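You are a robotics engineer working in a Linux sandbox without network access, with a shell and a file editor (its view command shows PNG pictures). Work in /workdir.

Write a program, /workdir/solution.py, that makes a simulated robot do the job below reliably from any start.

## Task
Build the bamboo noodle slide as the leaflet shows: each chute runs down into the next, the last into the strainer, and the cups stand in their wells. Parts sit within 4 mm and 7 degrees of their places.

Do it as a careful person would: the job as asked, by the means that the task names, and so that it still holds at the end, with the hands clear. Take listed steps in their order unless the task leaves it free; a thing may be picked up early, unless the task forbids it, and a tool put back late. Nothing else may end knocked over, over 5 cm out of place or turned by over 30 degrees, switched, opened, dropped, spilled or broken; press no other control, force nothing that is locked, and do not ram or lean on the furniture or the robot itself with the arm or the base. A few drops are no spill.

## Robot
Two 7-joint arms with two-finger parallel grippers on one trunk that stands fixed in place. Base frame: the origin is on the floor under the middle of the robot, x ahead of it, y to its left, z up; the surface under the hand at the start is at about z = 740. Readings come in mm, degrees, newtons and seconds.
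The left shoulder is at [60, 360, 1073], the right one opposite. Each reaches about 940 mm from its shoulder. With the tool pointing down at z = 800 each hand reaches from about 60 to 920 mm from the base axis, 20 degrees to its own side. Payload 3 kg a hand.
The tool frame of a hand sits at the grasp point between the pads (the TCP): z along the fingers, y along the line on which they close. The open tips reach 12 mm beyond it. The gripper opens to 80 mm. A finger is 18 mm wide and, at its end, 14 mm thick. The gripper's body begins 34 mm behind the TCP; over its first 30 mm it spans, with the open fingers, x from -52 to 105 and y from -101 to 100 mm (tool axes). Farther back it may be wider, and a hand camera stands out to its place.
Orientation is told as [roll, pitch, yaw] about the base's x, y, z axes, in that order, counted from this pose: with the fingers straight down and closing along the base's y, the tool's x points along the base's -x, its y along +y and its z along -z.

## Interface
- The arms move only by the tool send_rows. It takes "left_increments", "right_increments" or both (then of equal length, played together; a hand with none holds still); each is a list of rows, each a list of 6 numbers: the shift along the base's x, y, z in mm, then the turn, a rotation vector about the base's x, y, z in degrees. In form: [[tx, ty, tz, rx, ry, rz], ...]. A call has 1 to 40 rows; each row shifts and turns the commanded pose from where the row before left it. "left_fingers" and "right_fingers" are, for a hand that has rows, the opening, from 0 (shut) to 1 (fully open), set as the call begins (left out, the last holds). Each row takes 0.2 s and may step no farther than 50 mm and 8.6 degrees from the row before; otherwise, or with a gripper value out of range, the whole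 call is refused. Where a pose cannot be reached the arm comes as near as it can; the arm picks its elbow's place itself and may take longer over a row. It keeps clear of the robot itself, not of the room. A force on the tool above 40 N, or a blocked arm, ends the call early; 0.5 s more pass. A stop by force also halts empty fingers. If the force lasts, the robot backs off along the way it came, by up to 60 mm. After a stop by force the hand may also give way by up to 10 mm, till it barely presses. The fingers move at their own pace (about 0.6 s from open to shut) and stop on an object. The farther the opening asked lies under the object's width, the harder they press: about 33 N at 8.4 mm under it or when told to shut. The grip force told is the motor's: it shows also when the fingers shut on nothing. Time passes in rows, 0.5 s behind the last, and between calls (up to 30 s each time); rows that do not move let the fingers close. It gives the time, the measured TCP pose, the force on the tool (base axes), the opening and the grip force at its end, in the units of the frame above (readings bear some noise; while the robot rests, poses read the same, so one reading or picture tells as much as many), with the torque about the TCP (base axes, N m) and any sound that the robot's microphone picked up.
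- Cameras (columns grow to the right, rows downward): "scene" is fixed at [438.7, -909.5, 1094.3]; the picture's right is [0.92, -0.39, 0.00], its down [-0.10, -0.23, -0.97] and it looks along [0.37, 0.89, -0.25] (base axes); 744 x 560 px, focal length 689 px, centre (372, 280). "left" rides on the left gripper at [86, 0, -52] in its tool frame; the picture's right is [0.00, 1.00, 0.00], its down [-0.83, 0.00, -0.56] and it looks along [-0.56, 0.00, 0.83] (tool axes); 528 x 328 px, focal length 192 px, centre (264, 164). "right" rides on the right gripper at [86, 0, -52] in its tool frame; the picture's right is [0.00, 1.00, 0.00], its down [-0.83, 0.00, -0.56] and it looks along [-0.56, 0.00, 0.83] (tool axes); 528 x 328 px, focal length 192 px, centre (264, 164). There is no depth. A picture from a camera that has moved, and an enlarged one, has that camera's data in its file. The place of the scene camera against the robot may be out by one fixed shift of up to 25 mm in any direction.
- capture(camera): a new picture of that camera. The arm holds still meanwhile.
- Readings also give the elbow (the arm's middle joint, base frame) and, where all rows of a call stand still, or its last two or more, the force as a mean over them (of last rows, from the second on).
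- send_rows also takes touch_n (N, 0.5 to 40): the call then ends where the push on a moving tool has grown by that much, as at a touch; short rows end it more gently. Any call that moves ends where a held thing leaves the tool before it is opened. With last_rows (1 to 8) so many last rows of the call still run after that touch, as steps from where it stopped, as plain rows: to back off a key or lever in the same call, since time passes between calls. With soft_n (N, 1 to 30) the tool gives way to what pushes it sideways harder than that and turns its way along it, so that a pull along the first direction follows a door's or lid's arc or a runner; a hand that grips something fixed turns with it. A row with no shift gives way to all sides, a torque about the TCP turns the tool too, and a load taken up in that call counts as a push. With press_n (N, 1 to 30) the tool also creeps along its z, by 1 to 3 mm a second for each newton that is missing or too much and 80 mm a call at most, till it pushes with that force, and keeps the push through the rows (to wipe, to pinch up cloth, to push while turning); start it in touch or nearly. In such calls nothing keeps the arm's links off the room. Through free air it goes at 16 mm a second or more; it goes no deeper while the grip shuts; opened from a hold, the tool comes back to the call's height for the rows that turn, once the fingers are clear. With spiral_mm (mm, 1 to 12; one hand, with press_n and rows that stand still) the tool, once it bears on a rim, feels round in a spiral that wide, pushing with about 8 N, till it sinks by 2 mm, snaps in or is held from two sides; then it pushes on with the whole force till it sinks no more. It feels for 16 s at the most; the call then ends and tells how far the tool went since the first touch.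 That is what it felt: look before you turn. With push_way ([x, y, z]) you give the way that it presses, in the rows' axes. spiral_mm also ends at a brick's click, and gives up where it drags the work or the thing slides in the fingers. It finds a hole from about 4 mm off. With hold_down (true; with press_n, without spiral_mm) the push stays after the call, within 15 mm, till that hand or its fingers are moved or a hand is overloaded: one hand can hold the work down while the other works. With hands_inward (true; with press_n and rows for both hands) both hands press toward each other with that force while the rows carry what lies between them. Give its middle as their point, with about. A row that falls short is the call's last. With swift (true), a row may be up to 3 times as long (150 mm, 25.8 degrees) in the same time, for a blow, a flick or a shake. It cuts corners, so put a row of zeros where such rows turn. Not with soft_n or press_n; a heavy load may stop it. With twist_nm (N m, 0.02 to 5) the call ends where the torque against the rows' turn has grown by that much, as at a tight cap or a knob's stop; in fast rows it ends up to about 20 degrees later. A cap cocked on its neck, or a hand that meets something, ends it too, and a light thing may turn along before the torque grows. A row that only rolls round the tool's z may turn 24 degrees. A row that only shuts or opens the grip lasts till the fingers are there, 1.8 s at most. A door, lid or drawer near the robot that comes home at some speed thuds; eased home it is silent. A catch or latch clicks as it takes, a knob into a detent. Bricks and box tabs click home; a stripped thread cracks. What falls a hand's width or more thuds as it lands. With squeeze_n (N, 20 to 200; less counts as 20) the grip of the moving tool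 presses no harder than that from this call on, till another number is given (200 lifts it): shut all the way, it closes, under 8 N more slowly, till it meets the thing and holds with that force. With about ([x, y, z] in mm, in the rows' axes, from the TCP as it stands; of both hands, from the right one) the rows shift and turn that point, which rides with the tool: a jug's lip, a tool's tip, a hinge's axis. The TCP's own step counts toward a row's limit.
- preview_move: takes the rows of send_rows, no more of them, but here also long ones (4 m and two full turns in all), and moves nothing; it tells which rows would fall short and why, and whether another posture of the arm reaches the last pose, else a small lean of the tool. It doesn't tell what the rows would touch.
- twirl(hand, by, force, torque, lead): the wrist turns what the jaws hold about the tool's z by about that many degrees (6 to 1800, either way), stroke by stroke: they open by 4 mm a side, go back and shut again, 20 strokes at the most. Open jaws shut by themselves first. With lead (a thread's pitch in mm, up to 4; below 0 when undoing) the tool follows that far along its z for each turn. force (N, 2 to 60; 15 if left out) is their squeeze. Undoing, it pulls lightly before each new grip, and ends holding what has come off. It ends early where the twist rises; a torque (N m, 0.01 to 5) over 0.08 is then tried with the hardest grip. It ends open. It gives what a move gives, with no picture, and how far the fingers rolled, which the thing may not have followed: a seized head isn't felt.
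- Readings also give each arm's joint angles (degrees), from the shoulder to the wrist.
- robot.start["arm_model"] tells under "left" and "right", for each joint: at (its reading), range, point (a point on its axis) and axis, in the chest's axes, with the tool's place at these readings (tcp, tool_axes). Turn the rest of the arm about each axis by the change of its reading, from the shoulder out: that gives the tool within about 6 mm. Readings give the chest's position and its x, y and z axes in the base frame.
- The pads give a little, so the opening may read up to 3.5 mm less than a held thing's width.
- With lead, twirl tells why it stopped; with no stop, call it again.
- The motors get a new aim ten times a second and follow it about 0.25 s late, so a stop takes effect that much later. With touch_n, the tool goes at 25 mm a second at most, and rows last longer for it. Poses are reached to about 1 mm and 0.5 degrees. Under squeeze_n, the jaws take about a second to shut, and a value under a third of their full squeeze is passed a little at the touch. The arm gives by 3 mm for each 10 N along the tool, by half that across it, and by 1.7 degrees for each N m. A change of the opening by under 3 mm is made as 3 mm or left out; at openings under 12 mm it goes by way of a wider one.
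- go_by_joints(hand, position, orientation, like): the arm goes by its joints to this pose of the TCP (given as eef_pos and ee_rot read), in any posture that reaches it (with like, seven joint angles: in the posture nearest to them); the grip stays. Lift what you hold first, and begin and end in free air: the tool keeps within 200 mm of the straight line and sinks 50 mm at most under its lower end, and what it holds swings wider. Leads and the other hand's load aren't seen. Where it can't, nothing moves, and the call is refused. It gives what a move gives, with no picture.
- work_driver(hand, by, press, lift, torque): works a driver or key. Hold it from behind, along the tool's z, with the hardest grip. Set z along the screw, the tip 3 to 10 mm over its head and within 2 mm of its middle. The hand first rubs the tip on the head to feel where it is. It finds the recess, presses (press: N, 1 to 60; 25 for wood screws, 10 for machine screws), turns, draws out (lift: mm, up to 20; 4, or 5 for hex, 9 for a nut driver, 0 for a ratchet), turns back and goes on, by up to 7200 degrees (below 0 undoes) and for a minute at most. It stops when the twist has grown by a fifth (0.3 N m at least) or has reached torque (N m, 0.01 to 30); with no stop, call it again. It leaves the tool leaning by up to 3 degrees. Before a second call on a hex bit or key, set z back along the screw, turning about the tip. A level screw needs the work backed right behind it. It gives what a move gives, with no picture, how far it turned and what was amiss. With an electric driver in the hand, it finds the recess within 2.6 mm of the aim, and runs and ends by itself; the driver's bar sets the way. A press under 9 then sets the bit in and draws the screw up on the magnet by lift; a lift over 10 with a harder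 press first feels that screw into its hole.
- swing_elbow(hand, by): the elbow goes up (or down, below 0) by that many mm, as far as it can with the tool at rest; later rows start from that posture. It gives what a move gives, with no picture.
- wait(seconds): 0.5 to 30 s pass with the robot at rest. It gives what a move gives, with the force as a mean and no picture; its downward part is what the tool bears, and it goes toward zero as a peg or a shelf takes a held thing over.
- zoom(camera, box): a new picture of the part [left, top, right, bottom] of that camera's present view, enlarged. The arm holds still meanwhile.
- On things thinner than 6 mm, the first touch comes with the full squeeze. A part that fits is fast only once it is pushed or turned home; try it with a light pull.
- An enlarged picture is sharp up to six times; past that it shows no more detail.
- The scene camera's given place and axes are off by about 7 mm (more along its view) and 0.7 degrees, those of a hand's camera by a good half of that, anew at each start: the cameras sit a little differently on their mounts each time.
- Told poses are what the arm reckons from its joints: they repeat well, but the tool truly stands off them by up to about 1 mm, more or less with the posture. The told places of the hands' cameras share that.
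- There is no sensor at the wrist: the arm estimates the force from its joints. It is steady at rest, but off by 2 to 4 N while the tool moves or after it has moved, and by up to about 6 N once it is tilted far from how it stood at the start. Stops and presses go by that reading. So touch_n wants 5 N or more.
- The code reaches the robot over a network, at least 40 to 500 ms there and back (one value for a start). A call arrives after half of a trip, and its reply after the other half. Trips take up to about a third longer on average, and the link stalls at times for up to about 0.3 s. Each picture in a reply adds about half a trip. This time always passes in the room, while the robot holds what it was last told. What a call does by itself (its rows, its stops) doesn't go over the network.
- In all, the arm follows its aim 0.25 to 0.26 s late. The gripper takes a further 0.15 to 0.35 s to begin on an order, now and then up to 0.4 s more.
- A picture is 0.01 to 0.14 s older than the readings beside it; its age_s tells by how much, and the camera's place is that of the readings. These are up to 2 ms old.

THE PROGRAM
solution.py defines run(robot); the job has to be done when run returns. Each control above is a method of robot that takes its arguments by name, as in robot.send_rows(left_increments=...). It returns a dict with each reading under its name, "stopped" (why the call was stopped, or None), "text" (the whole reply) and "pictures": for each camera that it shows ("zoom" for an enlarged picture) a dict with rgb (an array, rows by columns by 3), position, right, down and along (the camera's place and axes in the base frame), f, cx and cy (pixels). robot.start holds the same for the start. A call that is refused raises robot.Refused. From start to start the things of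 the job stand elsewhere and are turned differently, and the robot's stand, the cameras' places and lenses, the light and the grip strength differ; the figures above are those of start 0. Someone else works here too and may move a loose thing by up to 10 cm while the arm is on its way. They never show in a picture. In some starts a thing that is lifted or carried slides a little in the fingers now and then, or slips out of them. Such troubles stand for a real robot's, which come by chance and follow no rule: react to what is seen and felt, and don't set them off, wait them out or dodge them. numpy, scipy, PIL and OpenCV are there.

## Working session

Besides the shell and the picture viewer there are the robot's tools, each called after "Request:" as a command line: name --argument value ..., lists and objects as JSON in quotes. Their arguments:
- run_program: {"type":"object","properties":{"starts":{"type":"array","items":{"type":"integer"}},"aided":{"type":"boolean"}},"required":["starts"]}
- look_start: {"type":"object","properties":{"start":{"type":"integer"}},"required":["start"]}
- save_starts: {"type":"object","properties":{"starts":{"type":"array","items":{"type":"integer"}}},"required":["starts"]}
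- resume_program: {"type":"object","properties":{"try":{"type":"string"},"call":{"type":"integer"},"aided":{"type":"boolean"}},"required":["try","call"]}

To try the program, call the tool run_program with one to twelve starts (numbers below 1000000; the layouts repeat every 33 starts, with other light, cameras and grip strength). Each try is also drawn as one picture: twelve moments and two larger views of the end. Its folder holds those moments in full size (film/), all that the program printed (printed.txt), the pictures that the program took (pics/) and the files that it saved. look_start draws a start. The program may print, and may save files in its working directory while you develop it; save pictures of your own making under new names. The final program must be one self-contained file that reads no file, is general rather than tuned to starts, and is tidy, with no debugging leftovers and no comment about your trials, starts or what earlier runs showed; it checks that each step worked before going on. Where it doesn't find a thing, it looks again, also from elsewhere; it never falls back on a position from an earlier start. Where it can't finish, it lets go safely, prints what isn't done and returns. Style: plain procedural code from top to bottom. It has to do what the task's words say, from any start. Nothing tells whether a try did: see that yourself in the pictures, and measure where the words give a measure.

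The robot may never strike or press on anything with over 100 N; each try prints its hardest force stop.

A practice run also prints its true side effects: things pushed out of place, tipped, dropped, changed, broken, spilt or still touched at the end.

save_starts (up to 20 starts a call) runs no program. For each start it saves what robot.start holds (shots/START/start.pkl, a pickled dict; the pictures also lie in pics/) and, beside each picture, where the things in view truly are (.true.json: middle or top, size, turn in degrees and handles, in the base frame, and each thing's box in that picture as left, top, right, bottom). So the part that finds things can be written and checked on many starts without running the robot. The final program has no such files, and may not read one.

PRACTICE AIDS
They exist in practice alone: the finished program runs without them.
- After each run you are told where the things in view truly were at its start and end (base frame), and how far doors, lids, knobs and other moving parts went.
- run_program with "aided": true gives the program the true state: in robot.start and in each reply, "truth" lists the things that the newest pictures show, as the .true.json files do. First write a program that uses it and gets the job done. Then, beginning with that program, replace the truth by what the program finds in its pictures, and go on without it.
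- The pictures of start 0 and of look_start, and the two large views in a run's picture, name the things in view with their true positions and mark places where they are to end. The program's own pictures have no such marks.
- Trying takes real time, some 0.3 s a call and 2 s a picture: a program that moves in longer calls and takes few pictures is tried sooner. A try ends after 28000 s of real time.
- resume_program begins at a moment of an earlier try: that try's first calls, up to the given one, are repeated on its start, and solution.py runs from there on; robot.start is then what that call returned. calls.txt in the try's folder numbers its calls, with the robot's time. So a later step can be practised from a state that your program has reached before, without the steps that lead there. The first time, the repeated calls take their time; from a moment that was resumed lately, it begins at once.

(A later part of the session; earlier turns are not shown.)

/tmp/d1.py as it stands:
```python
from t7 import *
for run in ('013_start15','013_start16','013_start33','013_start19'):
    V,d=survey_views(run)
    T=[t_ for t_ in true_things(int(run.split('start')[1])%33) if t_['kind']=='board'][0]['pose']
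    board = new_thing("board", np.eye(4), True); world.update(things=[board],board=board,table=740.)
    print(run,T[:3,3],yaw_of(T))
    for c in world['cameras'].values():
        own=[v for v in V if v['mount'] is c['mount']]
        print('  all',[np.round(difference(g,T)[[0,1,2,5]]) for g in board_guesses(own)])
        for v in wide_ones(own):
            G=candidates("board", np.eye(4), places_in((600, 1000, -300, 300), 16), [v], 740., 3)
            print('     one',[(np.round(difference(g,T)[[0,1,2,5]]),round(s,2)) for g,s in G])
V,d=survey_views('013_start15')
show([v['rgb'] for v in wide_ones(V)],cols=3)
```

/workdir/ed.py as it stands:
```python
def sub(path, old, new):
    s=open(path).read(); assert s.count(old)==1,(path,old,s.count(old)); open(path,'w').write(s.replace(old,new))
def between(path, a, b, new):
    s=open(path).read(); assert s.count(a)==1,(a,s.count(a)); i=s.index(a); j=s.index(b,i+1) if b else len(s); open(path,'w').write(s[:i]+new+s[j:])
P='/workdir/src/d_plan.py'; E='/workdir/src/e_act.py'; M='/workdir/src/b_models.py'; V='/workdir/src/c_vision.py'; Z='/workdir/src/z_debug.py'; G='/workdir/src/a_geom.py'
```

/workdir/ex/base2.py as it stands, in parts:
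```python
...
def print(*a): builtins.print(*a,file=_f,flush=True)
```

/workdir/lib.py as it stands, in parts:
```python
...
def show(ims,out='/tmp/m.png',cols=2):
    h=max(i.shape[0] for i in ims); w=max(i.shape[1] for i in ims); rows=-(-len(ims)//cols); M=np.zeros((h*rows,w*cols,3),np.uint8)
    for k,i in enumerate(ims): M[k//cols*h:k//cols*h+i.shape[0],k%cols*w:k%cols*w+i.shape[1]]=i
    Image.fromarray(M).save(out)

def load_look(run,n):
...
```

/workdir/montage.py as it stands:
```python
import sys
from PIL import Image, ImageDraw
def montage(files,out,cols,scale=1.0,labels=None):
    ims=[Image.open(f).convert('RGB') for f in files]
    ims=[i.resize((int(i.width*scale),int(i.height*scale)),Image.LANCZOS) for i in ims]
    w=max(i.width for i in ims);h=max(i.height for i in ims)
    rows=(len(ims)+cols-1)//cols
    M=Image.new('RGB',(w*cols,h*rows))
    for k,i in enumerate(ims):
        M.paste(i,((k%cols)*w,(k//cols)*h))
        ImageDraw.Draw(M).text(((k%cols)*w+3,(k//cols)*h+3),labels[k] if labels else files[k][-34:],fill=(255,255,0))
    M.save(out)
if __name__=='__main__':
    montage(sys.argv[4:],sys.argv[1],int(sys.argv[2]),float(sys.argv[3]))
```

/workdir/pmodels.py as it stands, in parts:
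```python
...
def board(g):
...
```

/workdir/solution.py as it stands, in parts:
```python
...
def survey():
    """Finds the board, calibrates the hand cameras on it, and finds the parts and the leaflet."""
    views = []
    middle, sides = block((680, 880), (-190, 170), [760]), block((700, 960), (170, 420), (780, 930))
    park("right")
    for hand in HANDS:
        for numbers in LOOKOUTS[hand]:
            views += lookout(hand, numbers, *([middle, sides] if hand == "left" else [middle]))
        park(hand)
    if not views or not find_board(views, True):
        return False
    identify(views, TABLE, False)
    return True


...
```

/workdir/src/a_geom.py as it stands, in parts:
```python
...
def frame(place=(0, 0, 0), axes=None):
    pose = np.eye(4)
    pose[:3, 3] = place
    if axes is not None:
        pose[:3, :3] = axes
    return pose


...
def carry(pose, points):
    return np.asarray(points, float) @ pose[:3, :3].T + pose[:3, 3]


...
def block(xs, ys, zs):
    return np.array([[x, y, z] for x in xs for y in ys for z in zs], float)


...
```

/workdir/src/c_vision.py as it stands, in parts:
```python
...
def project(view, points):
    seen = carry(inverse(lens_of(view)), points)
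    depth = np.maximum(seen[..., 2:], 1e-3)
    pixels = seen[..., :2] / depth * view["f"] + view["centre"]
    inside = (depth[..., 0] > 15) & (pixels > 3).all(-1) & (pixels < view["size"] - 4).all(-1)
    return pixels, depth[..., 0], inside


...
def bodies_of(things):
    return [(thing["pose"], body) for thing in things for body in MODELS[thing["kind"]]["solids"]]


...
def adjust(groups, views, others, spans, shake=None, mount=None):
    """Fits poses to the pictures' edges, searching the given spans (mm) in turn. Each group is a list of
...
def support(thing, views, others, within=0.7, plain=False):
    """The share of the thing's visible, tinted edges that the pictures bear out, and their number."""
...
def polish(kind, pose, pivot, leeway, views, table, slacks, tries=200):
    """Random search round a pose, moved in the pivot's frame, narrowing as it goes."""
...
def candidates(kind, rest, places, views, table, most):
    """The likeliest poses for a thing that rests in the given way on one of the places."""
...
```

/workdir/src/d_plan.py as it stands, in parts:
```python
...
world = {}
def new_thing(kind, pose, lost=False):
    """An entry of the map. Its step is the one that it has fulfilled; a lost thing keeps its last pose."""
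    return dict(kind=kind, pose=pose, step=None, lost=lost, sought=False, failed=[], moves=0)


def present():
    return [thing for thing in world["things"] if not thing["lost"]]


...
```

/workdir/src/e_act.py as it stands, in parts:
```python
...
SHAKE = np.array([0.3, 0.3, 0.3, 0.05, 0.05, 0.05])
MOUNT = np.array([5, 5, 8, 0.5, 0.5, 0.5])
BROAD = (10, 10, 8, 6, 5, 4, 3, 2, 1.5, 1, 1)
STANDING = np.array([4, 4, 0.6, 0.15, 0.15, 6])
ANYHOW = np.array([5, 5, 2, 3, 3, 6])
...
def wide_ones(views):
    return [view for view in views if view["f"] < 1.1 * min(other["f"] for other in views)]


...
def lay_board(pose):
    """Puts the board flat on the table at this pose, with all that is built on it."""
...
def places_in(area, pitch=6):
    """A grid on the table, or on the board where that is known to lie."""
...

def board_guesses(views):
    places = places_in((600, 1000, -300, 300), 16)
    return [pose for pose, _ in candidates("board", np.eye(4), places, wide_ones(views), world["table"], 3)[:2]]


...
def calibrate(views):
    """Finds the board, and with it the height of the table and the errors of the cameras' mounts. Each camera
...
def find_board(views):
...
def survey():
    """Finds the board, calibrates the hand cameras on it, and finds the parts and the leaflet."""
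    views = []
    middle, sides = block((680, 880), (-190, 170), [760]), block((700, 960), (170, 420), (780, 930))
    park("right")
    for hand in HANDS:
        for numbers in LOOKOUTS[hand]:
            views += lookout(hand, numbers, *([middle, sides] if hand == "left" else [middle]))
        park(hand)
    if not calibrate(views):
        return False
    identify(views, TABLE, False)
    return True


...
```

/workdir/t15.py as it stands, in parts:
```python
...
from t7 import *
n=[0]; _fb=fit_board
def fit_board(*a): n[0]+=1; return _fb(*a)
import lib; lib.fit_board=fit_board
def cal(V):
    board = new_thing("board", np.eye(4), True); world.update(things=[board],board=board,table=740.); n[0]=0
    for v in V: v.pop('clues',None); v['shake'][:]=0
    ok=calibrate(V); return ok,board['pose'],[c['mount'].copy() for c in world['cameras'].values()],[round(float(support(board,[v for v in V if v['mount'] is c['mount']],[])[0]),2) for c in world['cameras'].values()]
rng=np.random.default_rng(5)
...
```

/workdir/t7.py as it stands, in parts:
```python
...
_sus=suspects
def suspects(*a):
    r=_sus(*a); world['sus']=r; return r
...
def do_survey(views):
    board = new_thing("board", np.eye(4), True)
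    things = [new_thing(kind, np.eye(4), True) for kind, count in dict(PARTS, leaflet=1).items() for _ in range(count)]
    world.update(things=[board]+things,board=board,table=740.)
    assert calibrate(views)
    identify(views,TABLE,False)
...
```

View /tmp/m.png

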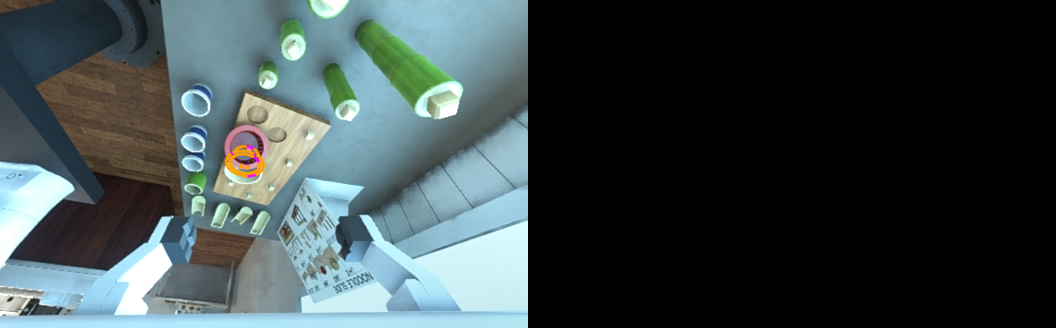

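```bash
cd /workdir; cat > py <<'EOF'
#!/bin/bash
PYTHONPATH=/workdir:$PYTHONPATH exec python3 "$@"
EOF
chmod +x py; ./py /tmp/d1.py
```

```text
013_start15 [781. -16. 740.] -98.00000000000001
  all [array([1., 4., 0., 0.]), array([  -2.,    5.,    0., -180.])]
     one [(array([4., 3., 0., 0.]), np.float64(0.74)), (array([   1.,    7.,    0., -178.]), np.float64(0.42)), (array([ 30., 169.,   0.,   1.]), np.float64(0.34))]
     one [(array([ 3.,  2.,  0., -1.]), np.float64(0.76)), (array([  -2.,    5.,    0., -179.]), np.float64(0.47)), (array([ 34., 220.,   0.,   1.]), np.float64(0.31))]
     one [(array([-2., -5.,  0.,  0.]), np.float64(0.76)), (array([-107., -101.,    0.,  -86.]), np.float64(0.42)), (array([-127., -246.,    0.,  -12.]), np.float64(0.29))]
     one [(array([-3.,  5.,  0., -0.]), np.float64(0.77)), (array([  -4.,    7.,    0., -180.]), np.float64(0.48)), (array([-103.,  -75.,    0.,   95.]), np.float64(0.35))]
  all [array([-8.,  3.,  0., -0.]), array([  -6.,    2.,    0., -179.])]
     one [(array([-9.,  4.,  0.,  1.]), np.float64(0.76)), (array([ -13.,    3.,    0., -179.]), np.float64(0.47)), (array([ 196., -251.,    0., -126.]), np.float64(0.29))]
     one [(array([-11.,  -5.,   0.,   0.]), np.float64(0.69)), (array([ -30.,    3.,    0., -171.]), np.float64(0.33)), (array([ 135., -260.,    0.,  -83.]), np.float64(0.28))]
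     one [(array([ -3., -13.,   0.,  -0.]), np.float64(0.65)), (array([ -65.,  231.,    0., -135.]), np.float64(0.29)), (array([ 32., 306.,   0.,   7.]), np.float64(0.28))]
     one [(array([5., 2., 0., 0.]), np.float64(0.75)), (array([   7.,    2.,    0., -180.]), np.float64(0.46)), (array([ 22., 116.,   0.,  -3.]), np.float64(0.35))]
013_start16 [761.  -6. 740.] -92.0
  all [array([ 1., -4.,  0., -1.]), array([  -0.,   -8.,    0., -179.])]
     one [(array([-3., -4.,  0.,  1.]), np.float64(0.57)), (array([  -7.,    5.,    0., -179.]), np.float64(0.38)), (array([-28.,  57.,   0., -16.]), np.float64(0.29))]
     one [(array([-2., -3.,  0., -0.]), np.float64(0.64)), (array([  -7.,   -6.,    0., -179.]), np.float64(0.38)), (array([ 7., 78.,  0.,  6.]), np.float64(0.31))]
     one [(array([ 2.,  4.,  0., -0.]), np.float64(0.72)), (array([ -92., -106.,    0.,  -87.]), np.float64(0.36)), (array([ -74., -263.,    0.,  -90.]), np.float64(0.35))]
     one [(array([ 3., -6.,  0.,  0.]), np.float64(0.77)), (array([   5.,   -6.,    0., -180.]), np.float64(0.45)), (array([-98.,  -6.,   0.,   8.]), np.float64(0.32))]
  all [array([-9., -0.,  0.,  0.]), array([ 2., 94.,  0., -4.])]
     one [(array([-9.,  2.,  0.,  0.]), np.float64(0.67)), (array([ 220., -248.,    0.,  154.]), np.float64(0.33)), (array([ 107., -285.,    0.,  -95.]), np.float64(0.29))]
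     one [(array([-12.,  -7.,   0.,  -1.]), np.float64(0.66)), (array([  -7., -181.,    0., -175.]), np.float64(0.32)), (array([ 132., -255.,    0., -163.]), np.float64(0.3))]
     one [(array([ -3., -17.,   0.,   0.]), np.float64(0.68)), (array([-4., 68.,  0.,  1.]), np.float64(0.39)), (array([ -95.,  188.,    0., -129.]), np.float64(0.34))]
     one [(array([ 7., -2.,  0.,  0.]), np.float64(0.82)), (array([   7.,   -2.,    0., -180.]), np.float64(0.49)), (array([-87., -79.,   0.,  88.]), np.float64(0.34))]
013_start33 [754. -25. 740.] -91.0
  all [array([-3.,  1.,  0., -0.]), array([  -5.,    6.,    0., -178.])]
     one [(array([-4., -4.,  0.,  1.]), np.float64(0.64)), (array([  -8.,    3.,    0., -179.]), np.float64(0.4)), (array([ -0.,  90.,   0., -28.]), np.float64(0.28))]
     one [(array([ 0., -6.,  0., -1.]), np.float64(0.75)), (array([ -5.,  -6.,   0., 180.]), np.float64(0.45)), (array([ 47., 216.,   0., 125.]), np.float64(0.24))]
     one [(array([-6.,  1.,  0., -0.]), np.float64(0.75)), (array([ -97., -101.,    0.,   95.]), np.float64(0.42)), (array([-131., -131.,    0.,  -62.]), np.float64(0.34))]
     one [(array([1., 6., 0., 0.]), np.float64(0.85)), (array([   3.,    6.,    0., -180.]), np.float64(0.48)), (array([-96.,   9.,   0.,  -1.]), np.float64(0.32))]
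  all [array([-5.,  4.,  0.,  1.]), array([  -7.,    2.,    0., -178.])]
     one [(array([17., 10.,  0.,  1.]), np.float64(0.46)), (array([  75., -292.,    0., -149.]), np.float64(0.31)), (array([ 203., -275.,    0., -163.]), np.float64(0.25))]
     one [(array([14., 23.,  0.,  1.]), np.float64(0.48)), (array([   3., -170.,    0.,  173.]), np.float64(0.35)), (array([  12.,  257.,    0., -176.]), np.float64(0.34))]
     one [(array([ 0., 25.,  0.,  2.]), np.float64(0.54)), (array([-81., 132.,   0., -95.]), np.float64(0.41)), (array([-69., 256.,   0., -96.]), np.float64(0.34))]
     one [(array([-8.,  5.,  0.,  0.]), np.float64(0.65)), (array([  -8.,   -3.,    0., -178.]), np.float64(0.38)), (array([-89., 103.,   0., -88.]), np.float64(0.31))]
013_start19 [759.   1. 740.] -89.99999999999999
  all [array([-0.,  3.,  0., -1.]), array([ -1.,   6.,   0., 180.])]
     one [(array([-1., 10.,  0., -0.]), np.float64(0.62)), (array([  -1.,   13.,    0., -180.]), np.float64(0.45)), (array([ -2., 102.,   0.,  -3.]), np.float64(0.36))]
     one [(array([-2.,  1.,  0., -1.]), np.float64(0.58)), (array([ -7.,   2.,   0., 180.]), np.float64(0.43)), (array([  2., 129.,   0.,  -8.]), np.float64(0.32))]
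     one [(array([ 0.,  1.,  0., -0.]), np.float64(0.7)), (array([-156., -220.,    0.,    5.]), np.float64(0.33)), (array([-145.,  -95.,    0.,  -73.]), np.float64(0.33))]
     one [(array([ 2.,  4.,  0., -0.]), np.float64(0.68)), (array([  1.,   5.,   0., 179.]), np.float64(0.43)), (array([-88.,  96.,   0.,  89.]), np.float64(0.3))]
  all [array([  1., -10.,   0.,  -1.]), array([-86.,  82.,   0., -90.])]
     one [(array([-0., -9.,  0., -1.]), np.float64(0.65)), (array([ 185., -296.,    0., -150.]), np.float64(0.29)), (array([ 157., -209.,    0., -152.]), np.float64(0.25))]
     one [(array([  3., -13.,   0.,  -1.]), np.float64(0.68)), (array([   9., -177.,    0., -177.]), np.float64(0.37)), (array([ 158., -276.,    0.,  -91.]), np.float64(0.3))]
     one [(array([ 8., -3.,  0., -1.]), np.float64(0.62)), (array([-19., 233.,   0.,  13.]), np.float64(0.37)), (array([ 37., 221.,   0.,  -9.]), np.float64(0.36))]
     one [(array([ 2.,  0.,  0., -0.]), np.float64(0.79)), (array([  4.,   2.,   0., 180.]), np.float64(0.49)), (array([ 3., 99.,  0.,  0.]), np.float64(0.36))]
```

View /tmp/m.png

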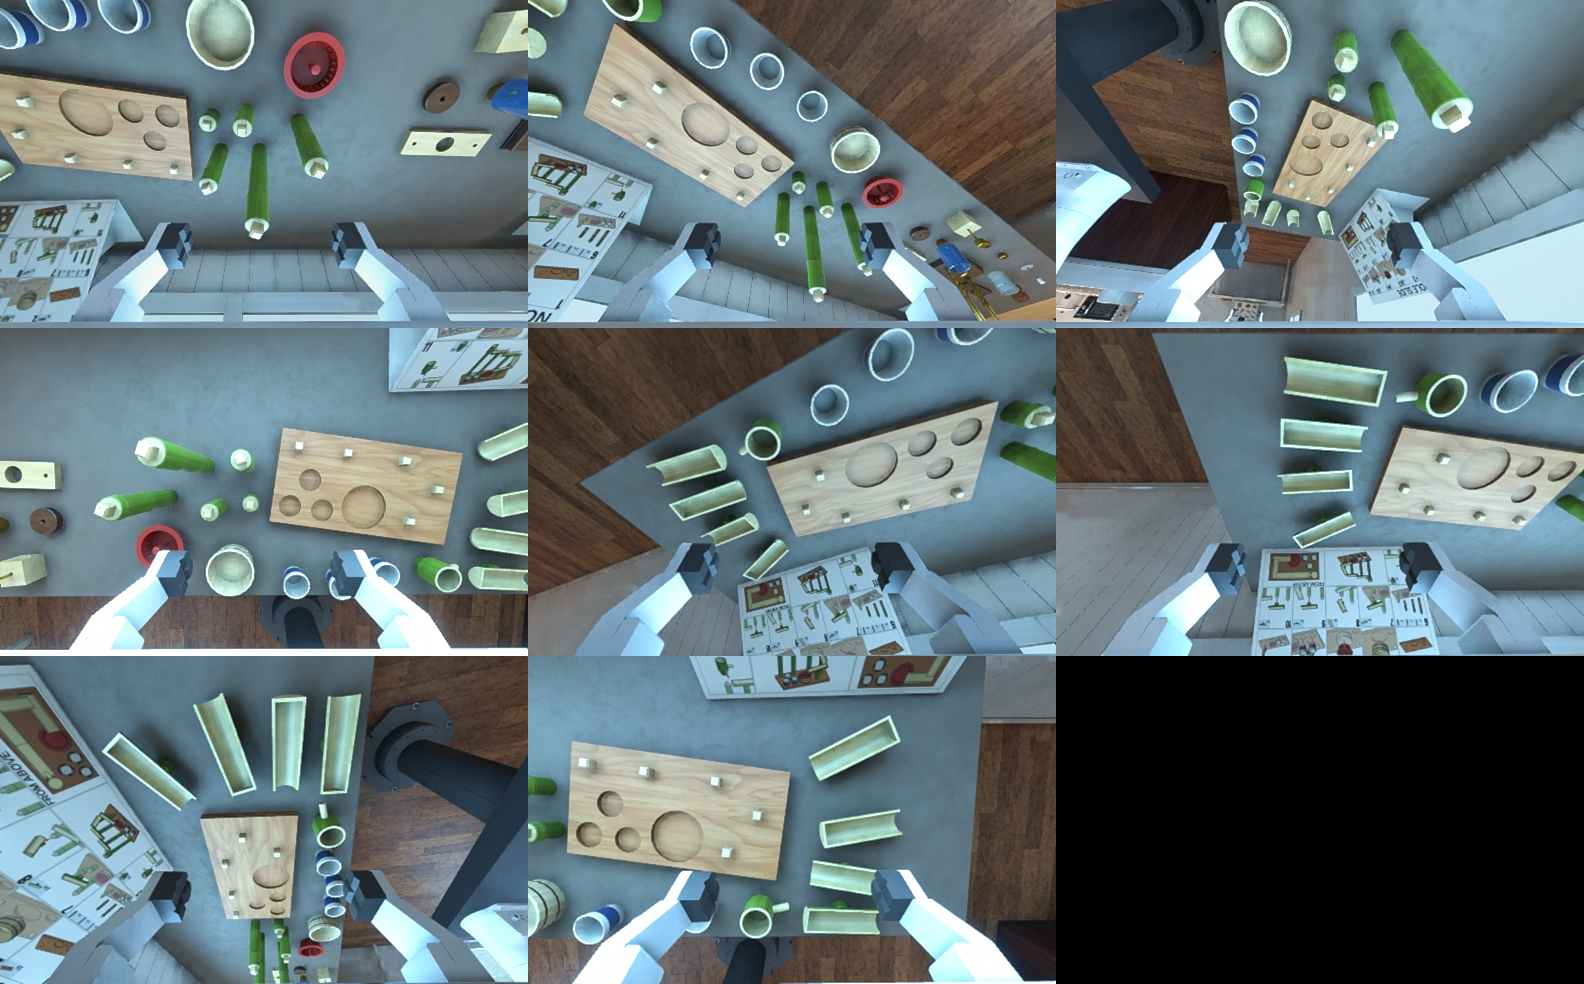

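```bash
cd /workdir; cat > /tmp/e1.py <<'EOF'
from ed import *
between(E,'def board_guesses(views):','def suspects(','''def find_board(views, calibrating=False):
    """Finds the board, first in each picture by itself and then in all together. When calibrating, it gives
    the height of the table and the errors of the cameras' mounts too."""
    wides, mounts = wide_ones(views), [camera["mount"] for camera in world["cameras"].values()] * calibrating
    guesses = candidates("board", np.eye(4), places_in((600, 1000, -300, 300), 16), wides, world["table"], 3)
    for tries in (800, 1300, 2000, 2900):
        for pose, _ in guesses[:2]:
            trial, pivot = new_thing("board", pose), frame(pose[:3, 3])
            for values in mounts + [view["shake"] for view in views]:
                values[:] = 0
            for view in wides * calibrating:
                leeway = np.array([12, 12, 12, 0.5, 0.5, 1.5])
                alone = polish("board", pose, pivot, leeway, [view], world["table"], (10, 7, 5, 3, 2, 1.5), tries)[0]
                view["shake"][:3] = pose[:3, 3] - alone[:3, 3]
            adjust([([trial], pivot, np.array([20, 20, 0.4, 0.01, 0.01, 5]))], views, [],
                   (5, 5, 5, 4, 4, 3, 3, 2, 1.5, 1, 1), SHAKE, MOUNT if calibrating else None)
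            shares = [support(trial, [view for view in views if view["mount"] is mount], [])[0] for mount in mounts]
            if min(shares) > (0.78 if tries < 2000 else 0.68) if calibrating else support(trial, views, [])[0] > 0.4:
                world["table"] = trial["pose"][2, 3] if calibrating else world["table"]
                lay_board(trial["pose"])
                return True
    return False


''')
sub(E,'if not calibrate(views):','if not views or not find_board(views, True):')
sub(E,'\nBROAD = (10, 10, 8, 6, 5, 4, 3, 2, 1.5, 1, 1)','')
EOF
./py /tmp/e1.py
sed -i 's/assert calibrate(views)/assert find_board(views,True)/' t7.py
sed -i 's/_fb=fit_board/_fb=adjust/; s/def fit_board/def adjust/; s/import lib; lib.fit_board=fit_board/import lib; lib.adjust=adjust/; s/ok=calibrate(V)/ok=find_board(V,True)/; s/for v in V: v.pop(.clues.,None); v\[.shake.\]\[:\]=0/for v in V: v.pop("clues",None); v["shake"][:]=0; v["mount"][:]=0/' t15.py
(python3 t15.py 5 013_start33 013_start15 013_start16 013_start19 > /tmp/a.txt 2>&1 & python3 t15.py 5 013_start17 013_start18 013_start36 013_start37 > /tmp/b.txt 2>&1; wait); cat /tmp/a.txt /tmp/b.txt
```

```text
013_start33 True 1 3s [ 0.6  0.3  1.4 -0.1  0.6 -0.5] [-3.2 -6.6 10.2  0.3 -0.2 -0.3] [0.87, 0.86] [0.7 0.1 0.1 0.3]
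      True 1 err 0.0 [0.87, 0.86] [-6. -9. -3.] [-4. -5.  8.] 
      True 1 err 0.1 [0.87, 0.86] [-7. 11.  2.] [-4. -3. -8.] 
      True 1 err 0.1 [0.87, 0.86] [  3.   6. -18.] [-9.  0. -0.] 
      True 1 err 0.1 [0.87, 0.86] [-8. -9.  2.] [-14.   2. -12.] 
      True 1 err 0.1 [0.87, 0.86] [-2. -2. 11.] [-2. -6. 16.] 
013_start15 True 1 3s [ 1.3 -0.9 -8.   0.2  0.1 -0. ] [-1.9  4.6  3.  -0.4  0.3  0.2] [0.86, 0.87] [-0.5  0.4  0.  -0.1]
      True 1 err 0.0 [0.86, 0.87] [ 6.  6. -7.] [ 1. -0.  7.] 
      True 1 err 0.2 [0.86, 0.87] [ 1. -6. 10.] [  7.  -3. -11.] 
      True 1 err 0.1 [0.86, 0.87] [ -9.   4. -13.] [-0.  9. -6.] 
      True 1 err 0.1 [0.86, 0.87] [-2.  2. -5.] [ 1. -3.  1.] 
      True 1 err 0.0 [0.86, 0.87] [ 12.   2. -10.] [-4. -7.  1.] 
013_start16 True 1 3s [-4.6  0.6  9.  -0.3  0.3  0.2] [-3.2  3.9 -0.2 -0.6  0.2  0.5] [0.86, 0.85] [ 0.6 -0.3  0.  -0.4]
      True 1 err 0.1 [0.86, 0.85] [13. -9.  3.] [-0.  3. -6.] 
      True 1 err 0.1 [0.86, 0.86] [6. 3. 5.] [ 5. -6. -4.] 
      True 1 err 0.1 [0.86, 0.86] [  0. -10.  21.] [  0. -13.  -5.] 
      True 1 err 0.0 [0.86, 0.86] [-2. -2. -4.] [  4.  -6. -13.] 
      True 1 err 0.1 [0.86, 0.85] [-12.  14.  10.] [-17.  -4.  -4.] 
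013_start19 True 1 3s [  1.   -0.1 -14.1  -0.3  -0.   -0.3] [ 2.9 -0.3 -6.2  0.   0.3 -0.4] [0.87, 0.82] [ 0.6 -0.8  0.  -0. ]
      True 1 err 0.1 [0.87, 0.82] [-0. 13. 24.] [-7. -4.  0.] 
      True 1 err 0.1 [0.87, 0.82] [-6.  4.  3.] [-7. 10. -6.] 
      True 1 err 0.1 [0.87, 0.82] [ 8. -7.  7.] [12. 12.  9.] 
      True 1 err 0.1 [0.87, 0.82] [-1. -6.  0.] [ 9.  9. -2.] 
      True 1 err 0.1 [0.87, 0.82] [  6. -17. -13.] [-3. -4.  8.] 
013_start17 True 1 3s [-1.1  1.2 -3.4 -0.  -0.3  0.7] [ 1.9 -2.2  7.6  0.3 -0.2  0.2] [0.87, 0.87] [ 0.3  0.3 -0.  -0.2]
      True 1 err 0.1 [0.87, 0.87] [-6. -9. -3.] [-4. -5.  8.] 
      True 1 err 0.1 [0.87, 0.87] [-7. 11.  2.] [-4. -3. -8.] 
      True 1 err 0.1 [0.87, 0.87] [  3.   6. -18.] [-9.  0. -0.] 
      True 1 err 0.2 [0.87, 0.87] [-8. -9.  2.] [-14.   2. -12.] 
      True 1 err 0.1 [0.87, 0.87] [-2. -2. 11.] [-2. -6. 16.] 
013_start18 True 1 3s [-1.3 -1.9  2.7  0.2  0.1 -0.1] [ 0.9  1.2 -3.8 -0.1  0.2 -0.3] [0.87, 0.87] [-0.6  0.9 -0.1  0.1]
      True 1 err 0.1 [0.87, 0.87] [ 6.  6. -7.] [ 1. -0.  7.] 
      True 1 err 0.1 [0.87, 0.87] [ 1. -6. 10.] [  7.  -3. -11.] 
      True 1 err 0.1 [0.87, 0.87] [ -9.   4. -13.] [-0.  9. -6.] 
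      True 1 err 0.1 [0.87, 0.87] [-2.  2. -5.] [ 1. -3.  1.] 
      True 1 err 0.1 [0.87, 0.87] [ 12.   2. -10.] [-4. -7.  1.] 
013_start36 True 1 2s [-1.6  3.2 -5.3  0.4  0.5  0.3] [-5.5  1.3  1.5 -0.2 -0.2 -0.3] [0.84, 0.84] [ 0.3  0.4  0.  -0.5]
      True 1 err 0.2 [0.84, 0.84] [13. -9.  3.] [-0.  3. -6.] 
      True 1 err 0.1 [0.84, 0.84] [6. 3. 5.] [ 5. -6. -4.] 
      True 1 err 0.1 [0.84, 0.83] [  0. -10.  21.] [  0. -13.  -5.] 
      True 1 err 0.1 [0.84, 0.84] [-2. -2. -4.] [  4.  -6. -13.] 
      True 1 err 0.0 [0.84, 0.84] [-12.  14.  10.] [-17.  -4.  -4.] 
013_start37 True 1 3s [-0.6  0.1 -2.2  0.1  0.1 -0. ] [-4.8  3.7 -5.5  0.1  0.1  0. ] [0.84, 0.86] [-1.   0.6  0.   0.3]
      True 1 err 0.1 [0.84, 0.86] [-0. 13. 24.] [-7. -4.  0.] 
      True 1 err 0.1 [0.84, 0.86] [-6.  4.  3.] [-7. 10. -6.] 
      False 8 err 9.5 [0.06, 0.1] [ 8. -7.  7.] [12. 12.  9.] BAD
      True 1 err 0.1 [0.84, 0.86] [-1. -6.  0.] [ 9.  9. -2.] 
      True 1 err 0.1 [0.85, 0.86] [  6. -17. -13.] [-3. -4.  8.] 
```

```bash
cd /workdir; cat > /tmp/e1.py <<'EOF'
from ed import *
between(E,'def find_board(views, calibrating=False):','def suspects(','''def find_board(views, calibrating=False):
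    """Finds the board. When calibrating, it is first found in each picture by itself, and the fit gives
    the height of the table and the errors of the cameras' mounts too."""
    wides, mounts = wide_ones(views), [camera["mount"] for camera in world["cameras"].values()] * calibrating
    for attempt, basis in enumerate([wides] + [[view] for view in wides] * calibrating):
        for values in mounts + [view["shake"] for view in views]:
            values[:] = 0
        for pose, _ in candidates("board", np.eye(4), places_in((600, 1000, -300, 300), 16), basis, world["table"], 3)[:1]:
            trial, pivot = new_thing("board", pose), frame(pose[:3, 3])
            for view in wides * calibrating:
                leeway = np.array([12, 12, 12, 0.5, 0.5, 1.5])
                alone = polish("board", pose, pivot, leeway, [view], world["table"], (10, 7, 5, 3, 2, 1.5), 1000)[0]
                view["shake"][:3] = pose[:3, 3] - alone[:3, 3]
            adjust([([trial], pivot, np.array([20, 20, 0.4, 0.01, 0.01, 5]))], views, [],
                   (5, 5, 5, 4, 4, 3, 3, 2, 1.5, 1, 1), SHAKE, MOUNT if calibrating else None)
            shares = [support(trial, [view for view in views if view["mount"] is mount], [])[0] for mount in mounts]
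            if min(shares) > 0.78 - 0.02 * attempt if calibrating else support(trial, views, [])[0] > 0.4:
                world["table"] = trial["pose"][2, 3] if calibrating else world["table"]
                lay_board(trial["pose"])
                return True
    return False


''')
EOF
./py /tmp/e1.py
(python3 t15.py 4 012_start1 012_start10 012_start11 012_start13 012_start14 012_start2 012_start5 012_start8 > /tmp/a.txt 2>&1 & python3 t15.py 5 013_start17 013_start18 013_start36 013_start37 011_start0 011_start3 > /tmp/b.txt 2>&1; wait); cat /tmp/a.txt /tmp/b.txt | grep -v "True 1 err 0.[0-3]"
```

```text
012_start1 True 1 3s [ 0.7  2.  -5.4  0.2  0.5 -0.4] [ 3.   2.3  2.2 -0.2 -0.5 -0. ] [0.86, 0.85] [-0.5 -0.5  0.2  0.2]
012_start10 True 1 3s [ 3.7  0.   1.3  0.5  0.3 -0.2] [-2.5  3.6  4.6 -0.3  0.3 -0.2] [0.87, 0.8] [-0.4 -0.3 -0.1  0.2]
012_start11 True 1 3s [-0.9 -3.7  8.2  0.1  0.1  0.2] [ 1.3  1.4  1.2  0.2  0.1 -0.1] [0.84, 0.85] [-0.4 -1.1  0.1 -0.3]
012_start13 True 1 3s [ 1.1 -3.3 -5.6  0.  -0.3  0. ] [-2.1 -1.9 -0.1  0.1 -0.1  0.1] [0.85, 0.84] [ 0.3 -0.2 -0.1  0.1]
012_start14 True 1 3s [ 0.6  3.7 -1.2  0.2  0.4 -0.3] [ 0.7  1.4 -2.7 -0.1 -0.1 -0. ] [0.87, 0.88] [ 0.3  0.7  0.1 -0.2]
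      True 2 err 0.1 [0.87, 0.88] [ 8. -7.  7.] [12. 12.  9.] 
012_start2 True 1 3s [-1.6 -0.8 -0.3  0.3  0.2 -0.2] [ 2.4  5.2  3.   0.3 -0.   0. ] [0.88, 0.86] [ 0.5 -0.5  0.   0.2]
012_start5 True 1 3s [ 0.3  1.3  3.7 -0.2 -0.   0.1] [-0.   2.7  0.1 -0.1 -0.1  0.1] [0.86, 0.84] [0.5 0.1 0.2 0.3]
012_start8 True 1 3s [-1.5  3.1 -0.5  0.2  0.2 -0.2] [ 0.3  2.6 -2.7  0.2  0.2  0.1] [0.85, 0.86] [-0.4  0.1  0.1  0.2]
013_start17 True 1 3s [-1.1  1.2 -3.4 -0.  -0.3  0.7] [ 1.9 -2.2  7.6  0.3 -0.2  0.2] [0.87, 0.87] [ 0.3  0.3 -0.  -0.2]
013_start18 True 1 3s [-1.3 -1.9  2.7  0.2  0.1 -0.1] [ 0.9  1.2 -3.8 -0.1  0.2 -0.3] [0.87, 0.87] [-0.6  0.9 -0.1  0.1]
013_start36 True 1 3s [-1.6  3.2 -5.3  0.4  0.5  0.3] [-5.5  1.3  1.5 -0.2 -0.2 -0.3] [0.84, 0.84] [ 0.3  0.4  0.  -0.5]
013_start37 True 1 3s [-0.6  0.1 -2.2  0.1  0.1 -0. ] [-4.8  3.7 -5.5  0.1  0.1  0. ] [0.84, 0.86] [-1.   0.6  0.   0.3]
      True 2 err 0.1 [0.84, 0.86] [ 8. -7.  7.] [12. 12.  9.] 
011_start0 True 1 3s [ 1.  -0.1  5.  -0.1 -0.  -0.2] [-2.1  1.1  3.1 -0.4 -0.1  0.3] [0.87, 0.87] [ 0.4 -0.1 -0.   0.2]
011_start3 True 1 3s [ 1.2 -1.9 -3.9  0.2 -0.1 -0.3] [ 0.9 -2.6  1.6  0.3  0.4  0.3] [0.86, 0.86] [-0.1  0.5 -0.  -0.5]
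```

```bash
cd /workdir; cp -r src keep/src_v4; grep -l "left the tool" runs/*/out.txt | tr '\n' ' '; echo; for f in $(grep -l "left the tool" runs/01[012]*/out.txt); do echo "== $f"; grep -B2 "left the tool" $f | grep -v fit_loose | cut -c1-230; done
```

```text
runs/010_start4/out.txt runs/012_start1/out.txt runs/012_start10/out.txt runs/012_start13/out.txt runs/012_start14/out.txt 
== runs/010_start4/out.txt
  353     felt True off at point [0.5 0.3 0.1] track [ 1.7 -1.2  0.1 -0.  -0.   0.1]
  354     closed 33.6 21.3 [-0.1, -2.1, -0.2]
  355        #221 STOP stopped in row 4 (left hand): the held thing left the tool; the commanded pose is now the measured one [786.6, 354.1, 975.0] F [-1.1, -1.0, -1.3] o 0.0
== runs/012_start1/out.txt
  225     felt True off at point [-0.8  0.6  0. ] track [-1.5  1.8 -0.4  0.   0.1 -0.2]
  226     closed 33.1 27.6 [-0.5, -0.5, 0.8]
  228        #152 STOP stopped in row 12 (left hand): the held thing left the tool; the commanded pose is now the measured one [626.7, 61.4, 862.3] F [0.6, 1.1, -0.7] o 0.0
--
  486     felt True off at point [ 0.5 -0.2  0.3] track [-0.2  0.5  0.5  0.4 -0.1 -0.1]
  488     closed 33.5 26.5 [-1.2, 0.1, 1.9]
  488       #287 STOP stopped in row 5 (left hand): the held thing left the tool; the commanded pose is now the measured one [866.2, 290.6, 975.4] F [0.4, 0.0, 0.7] o 14.4
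  489        #288 STOP stopped in row 4 (left hand): the held thing left the tool; the commanded pose is now the measured one [866.2, 290.5, 1017.7] F [-1.1, 0.0, 1.3] o 0.0
== runs/012_start10/out.txt
  587     felt True off at point [ 0.4 -0.5  0.5] track [-1.8 -0.9  0.   0.2  0.1  0.2]
  589     closed 42.0 45.0 [-2.1, -1.2, -0.7]
  590        #351 STOP stopped in row 7 (right hand): the held thing left the tool; the commanded pose is now the measured one [614.9, -347.0, 979.5] F [-1.4, -1.3, -3.8] o 0.0
== runs/012_start13/out.txt
  335     felt True off at point [ 0.5 -0.7 -0.9] track [-0.  -1.4 -1.3 -0.4 -0.1  0.1]
  337     closed 33.3 30.8 [-0.4, 1.4, -0.7]
  337       #209 STOP stopped in row 5 (right hand): the held thing left the tool; the commanded pose is now the measured one [599.2, -35.5, 845.0] F [-1.1, 1.7, 0.4] o 14.3
== runs/012_start14/out.txt
  696     felt True off at point [0.8 0.3 0.1] track [-0.5 -1.5 -0.7  0.3 -0.2 -0. ]
  698     closed 51.5 33.2 [-2.4, -0.2, 1.7]
  699        #440 STOP stopped in row 5 (left hand): the held thing left the tool; the commanded pose is now the measured one [612.7, -149.1, 955.8] F [0.9, -0.3, 1.3] o 0.0
```

```bash
cd /workdir; for s in 1 10 13 14; do python3 story.py 012_start$s | cut -c1-1800; echo; done; ./py -c "
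import pickle
for i,c in enumerate(pickle.load(open('cases.pkl','rb'))): print(i,c['run'],c['kind'],c['centre'].round(),c['tilt'],len(c['wide']),[len(x) for x in c['close']])"
```

```text
48 l tub; 94 l strainer approach!; 101 l strainer; 130 l cup 1; 157 l cup 2; 182 l cup 3; 208 l post 1 w33 c0 (719,251,740)>(600,0,740) SLIP search seat!* NOMOVE; 289 l post 2 w33 c0 (759,311,740)>(600,-35,740) maplost search seat!*; 377 r post 2; 410 l post 3; 438 l post 4; 472 l post 5 SLIP SLIP search; 542 l post 5; 577 r chute 2; 603 r chute 3; 634 r chute 4; 672 l spout maplost seat! seat! approach! search seat!*; 738 l strainer w15 c0 (751,-19,765)>(630,-35,740) maplost search; 825 l spout; 855 inspect search; 915 l strainer NOMOVE; 943 inspect search NOMOVE; 1004 inspect;  1004  END real 1522 cpu 149

54 l tub; 103 l strainer; 135 l cup 1; 168 l cup 2; 198 l cup 3; 226 l post 1 w33 c1 (758,244,740)>(600,-35,739); 269 r post 1; 307 l post 2 w33 c0 (820,226,740)>(600,-35,739); 348 r post 2; 386 l post 3; 417 l post 4; 451 l post 5; 493 r chute 1; 535 r chute 2; 568 r chute 3 maplost approach!; 577 r chute 3 SLIP search seat!* ex; 634 r chute w33 c11 (743,-327,755~)>(631,-255,756~); 674 r chute w4 c6 (631,-254,756~)>(600,70,739); 714 r chute 3; 749 r chute w43 c3 (860,-292,739)>(600,210,739); 799 l chute 4; 839 l spout; 875 inspect;   883  END real 1453 cpu 81

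50 l tub; 97 l strainer; 128 l cup 1; 156 l cup 2; 183 l cup 3; 209 l post 1 w33 c2 (743,219,740)>(600,-35,739); 251 r post 1; 286 l post 2 w33 c2 (769,314,740)>(600,-35,739); 324 r post 2 SLIP set_down;   File "solution.py", line 1726, in run;     try: _run(_Robot(robot));          ~~~~^^^^^^^^^^^^^^^;   File "solution.py", line 1632, in run;     install(name);     ~~~~~~~^^^^^^;   File "solution.py", line 1662, in w;     try: r = fn(*a, **k);              ~~^^^^^^^^^;   File "solution.py", line 1598, in install;     carry_out(move);     ~~~~~~~~~^^^^^^;   File "solution.py", line 1662, in w;     try: r = fn(*a, **k);              ~~^^^^^^^^^;   File "solution.py", line 1565, in carry_out;     set_down(move, origin);     ~~~~~~~~^^^^^^^^^^^^^^;   File "solution.py", line 1662, in w;     try: r = fn(*a, **k);              ~~^^^^^^^^^;   File "solution.py", line 1544, in set_down;     spots_ = [origin] * is_standing(dict(pose=origin)) + free_spots(thing, np.eye(4))[:200];              ~~~~~~~~~^~~~~~~~~~~~~~~~~~~~~~~~~~~~~~~~; TypeError: can't multiply sequence by non-int of type 'numpy.bool'; 

52 l tub; 100 l strainer; 132 l cup 1; 161 l cup 2; 187 l cup 3; 214 l post 1 noroute approach!; 225 l post 1 w33 c1 (721,282,740)>(630,0,740); 279 r post 1; 316 l post 5 w33 c0 (865,280,740)>(600,-35,740); 346 l post 2 w33 c0 (795,307,740)>(600,70,740); 383 r post 2; 421 l post 3 w33 c0 (782,213,740)>(600,105,740); 455 r post 3; 494 l post 4; 523 l post 5; 557 r chute 1; 584 r chute 2; 611 r chute 3; 645 r chute 4; 684 l spout SLIP search seat!* ex NOMOVE; 749 inspect NOMOVE; 758 inspect NOMOVE; 758 inspect;   758  END real 1273 cpu 89

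0 012_start10 chute [ 722. -315.  760.] 83 4 [3]
1 012_start14 spout [665. -95. 774.] 90 4 [3]
2 013_start15 post 2 [648. 130. 757.] 90 4 [3]
3 013_start15 chute [590. 146. 760.] 83 8 [3]
4 013_start17 post 4 [631. 414. 757.] 90 4 [3]
5 013_start17 chute [ 648. -150.  760.] 83 4 [3]
6 013_start18 post 2 [821. 282. 757.] 90 4 [3]
7 013_start18 post 3 [ 720. -148.  779.] 90 4 [3]
8 013_start18 chute [758.  33. 791.] 17 8 []
9 013_start19 chute [ 628. -211.  768.] 12 8 [3]
10 013_start19 spout [775.  46. 792.] 34 8 [3, 3]
11 013_start36 strainer [714.  81. 796.] 42 2 []
12 013_start37 post 5 [786. 202. 757.] 90 4 [3]
13 013_start37 post 5 [648. 314. 757.] 90 4 [3]
14 013_start37 chute [ 731. -175.  782.] 83 4 [3]
15 013_start37 chute [ 642. -143.  783.] 29 8 []
16 013_start37 chute [ 614. -135.  760.] 83 4 [3]
17 011_start0 post 3 [724. 613. 757.] 90 8 []
18 011_start0 chute [1087.  170.  760.] 83 8 []
19 011_start0 chute [785.  47. 782.] 83 8 []
20 011_start0 cup [ 720. -440.  764.] 83 8 []
21 011_start1 post 5 [782. 488. 757.] 90 8 []
22 011_start1 spout [1059.   68.  761.] 90 8 []
23 011_start3 post 5 [854. 543. 757.] 90 8 []
24 011_start3 chute [ 738. -427.  766.] 66 8 []
25 011_start3 spout [896.  50. 767.] 54 8 []
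26 011_start3 cup [827. 211. 764.] 83 8 []
27 011_start5 post 2 [687. 473. 757.] 90 8 []
28 011_start5 post 5 [831. 585. 757.] 90 8 []
29 011_start5 spout [892.  95. 785.] 67 8 []
30 011_start5 strainer [615. 342. 770.] 9 8 []
31 011_start5 cup [856. -41. 786.] 83 8 []
32 011_start8 post 2 [731. 587. 757.] 90 8 []
33 011_start8 chute [759.  55. 782.] 83 8 []
34 011_start8 chute [ 846. -119.  782.] 83 8 []
35 011_start10 post 2 [823. 436. 757.] 90 8 []
36 011_start10 post 5 [1043.   45.  757.] 90 8 []
37 011_start10 spout [ 862. -135.  783.] 91 8 []
```

```bash
cd /workdir; cat > /tmp/d2.py <<'EOF'
from lib import *
C=pickle.load(open('cases.pkl','rb'))
ims=[]
for i in map(int,sys.argv[1:]):
    c=C[i]; looks=(sum(c['close'],[]) or [])+c['wide']; got=[]
    for n in looks:
        d=load_look(c['run'],n)
        for v in d['views']:
            px,dep,ins=project(v,c['centre'][None])
            if ins[0] and 25<px[0,0]<503 and 25<px[0,1]<303:
                got.append((dep[0]/v['f'],v,px[0]))
    got.sort(key=lambda g:g[0])
    for s,v,p in got[:4]:
        k=s*1.1
        M=np.array([[k,0,140-k*p[0]],[0,k,110-k*p[1]]]); im=cv2.warpAffine(v['rgb'],M,(280,220),flags=cv2.INTER_CUBIC); cv2.putText(im,'%d %s'%(i,c['kind']),(3,14),0,.45,(255,255,0)); ims.append(im)
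    while len(ims)%4: ims.append(np.zeros((220,280,3),np.uint8))
show(ims,cols=4)
EOF
./py /tmp/d2.py 8 9 10 11 15 29
```

```text
(no output)
```

View /tmp/m.png

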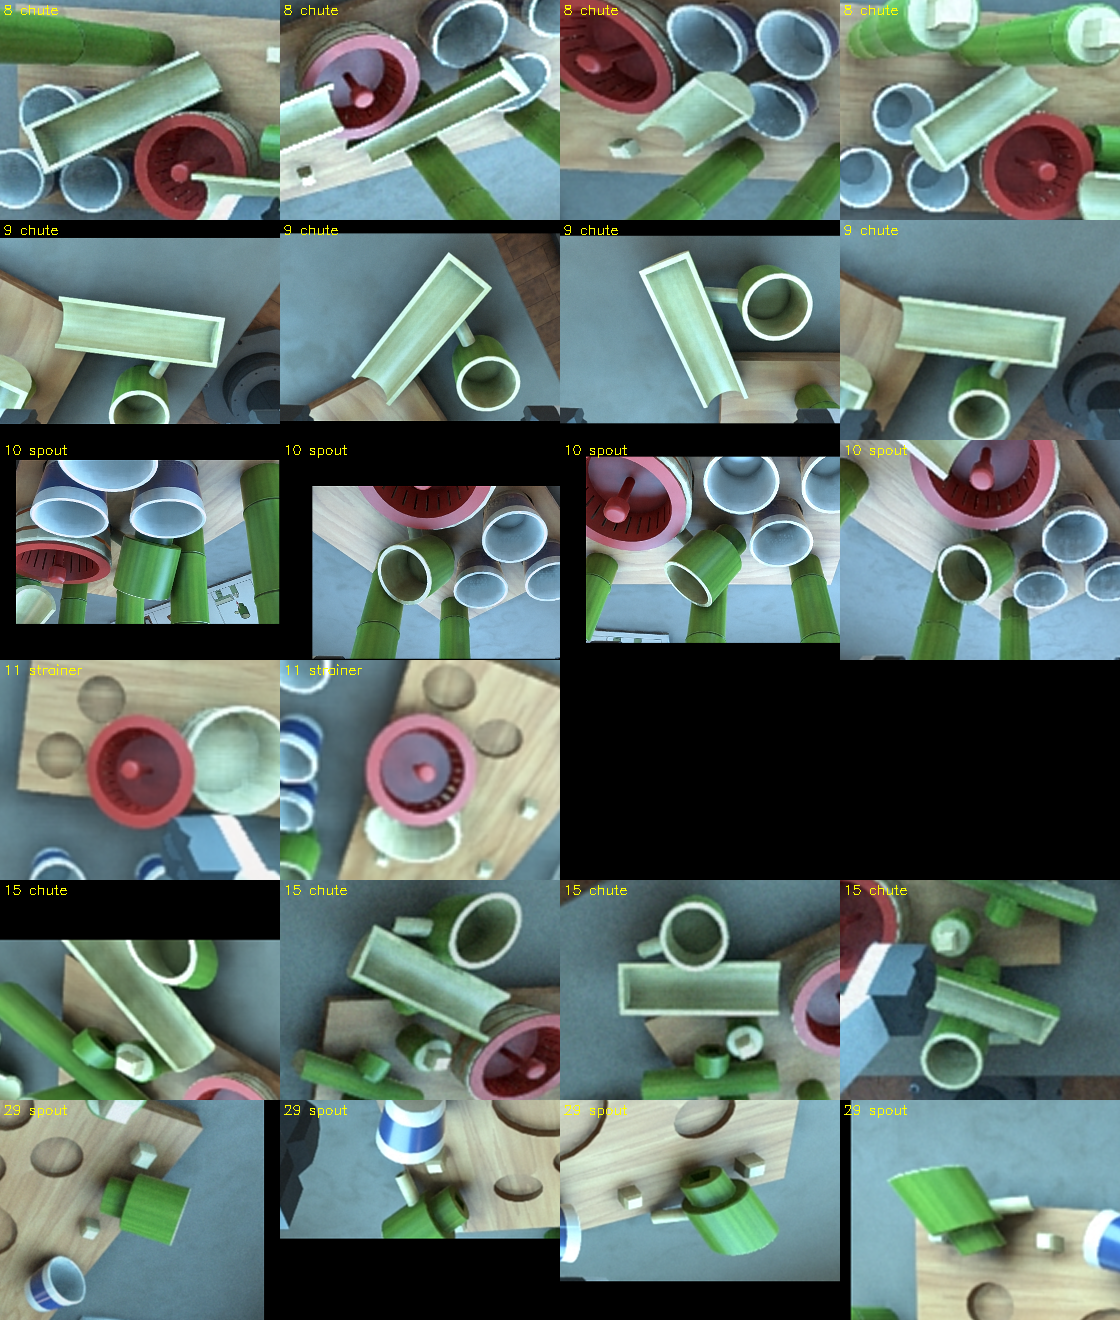

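```bash
cd /workdir; cat > /tmp/d3.py <<'EOF'
from lib import *
C=pickle.load(open('cases.pkl','rb'))
def strange(view,table):
    pixels, _, inside = project(view, block(range(580, 1000, 20), range(-440, 460, 20), [table]))
    columns, rows = pixels[inside].round().astype(int).T
    plain = view["logs"][rows, columns] if inside.sum() > 30 else view["logs"].reshape(-1, 3)
    L=view["logs"] - np.median(plain, axis=0)
    r,y=L[...,0]-L[...,1],L[...,1]-L[...,2]
    wood=np.clip((r-0.14)/0.08,0,1)*np.clip((y-r/4)/0.06,0,1)
    s=np.clip(np.maximum.reduce([L.mean(2)/0.15-1,abs(y)/0.12-1,abs(r)/0.15-1]),0,1)*(1-wood)
    return s
ims=[]
for i,k in [(8,0),(10,1),(11,0),(15,2),(29,1),(4,3)]:
    c=C[i]; d=load_look(c['run'],c['wide'][k]); v=d['views'][0]; s=strange(v,740)
    im=np.dstack([s*255]*3).astype(np.uint8)
    for pose,b in bodies_of([t for t in present() if t['kind']!='board']):
        px,dep,_=project(v,carry(pose,b['corners']))
        if dep.min()>10: cv2.fillConvexPoly(im,cv2.convexHull(px.round().astype(np.int32)),(0,0,160))
    ims+=[v['rgb'],im]
show(ims,cols=4)
EOF
./py /tmp/d3.py
```

```text
(no output)
```

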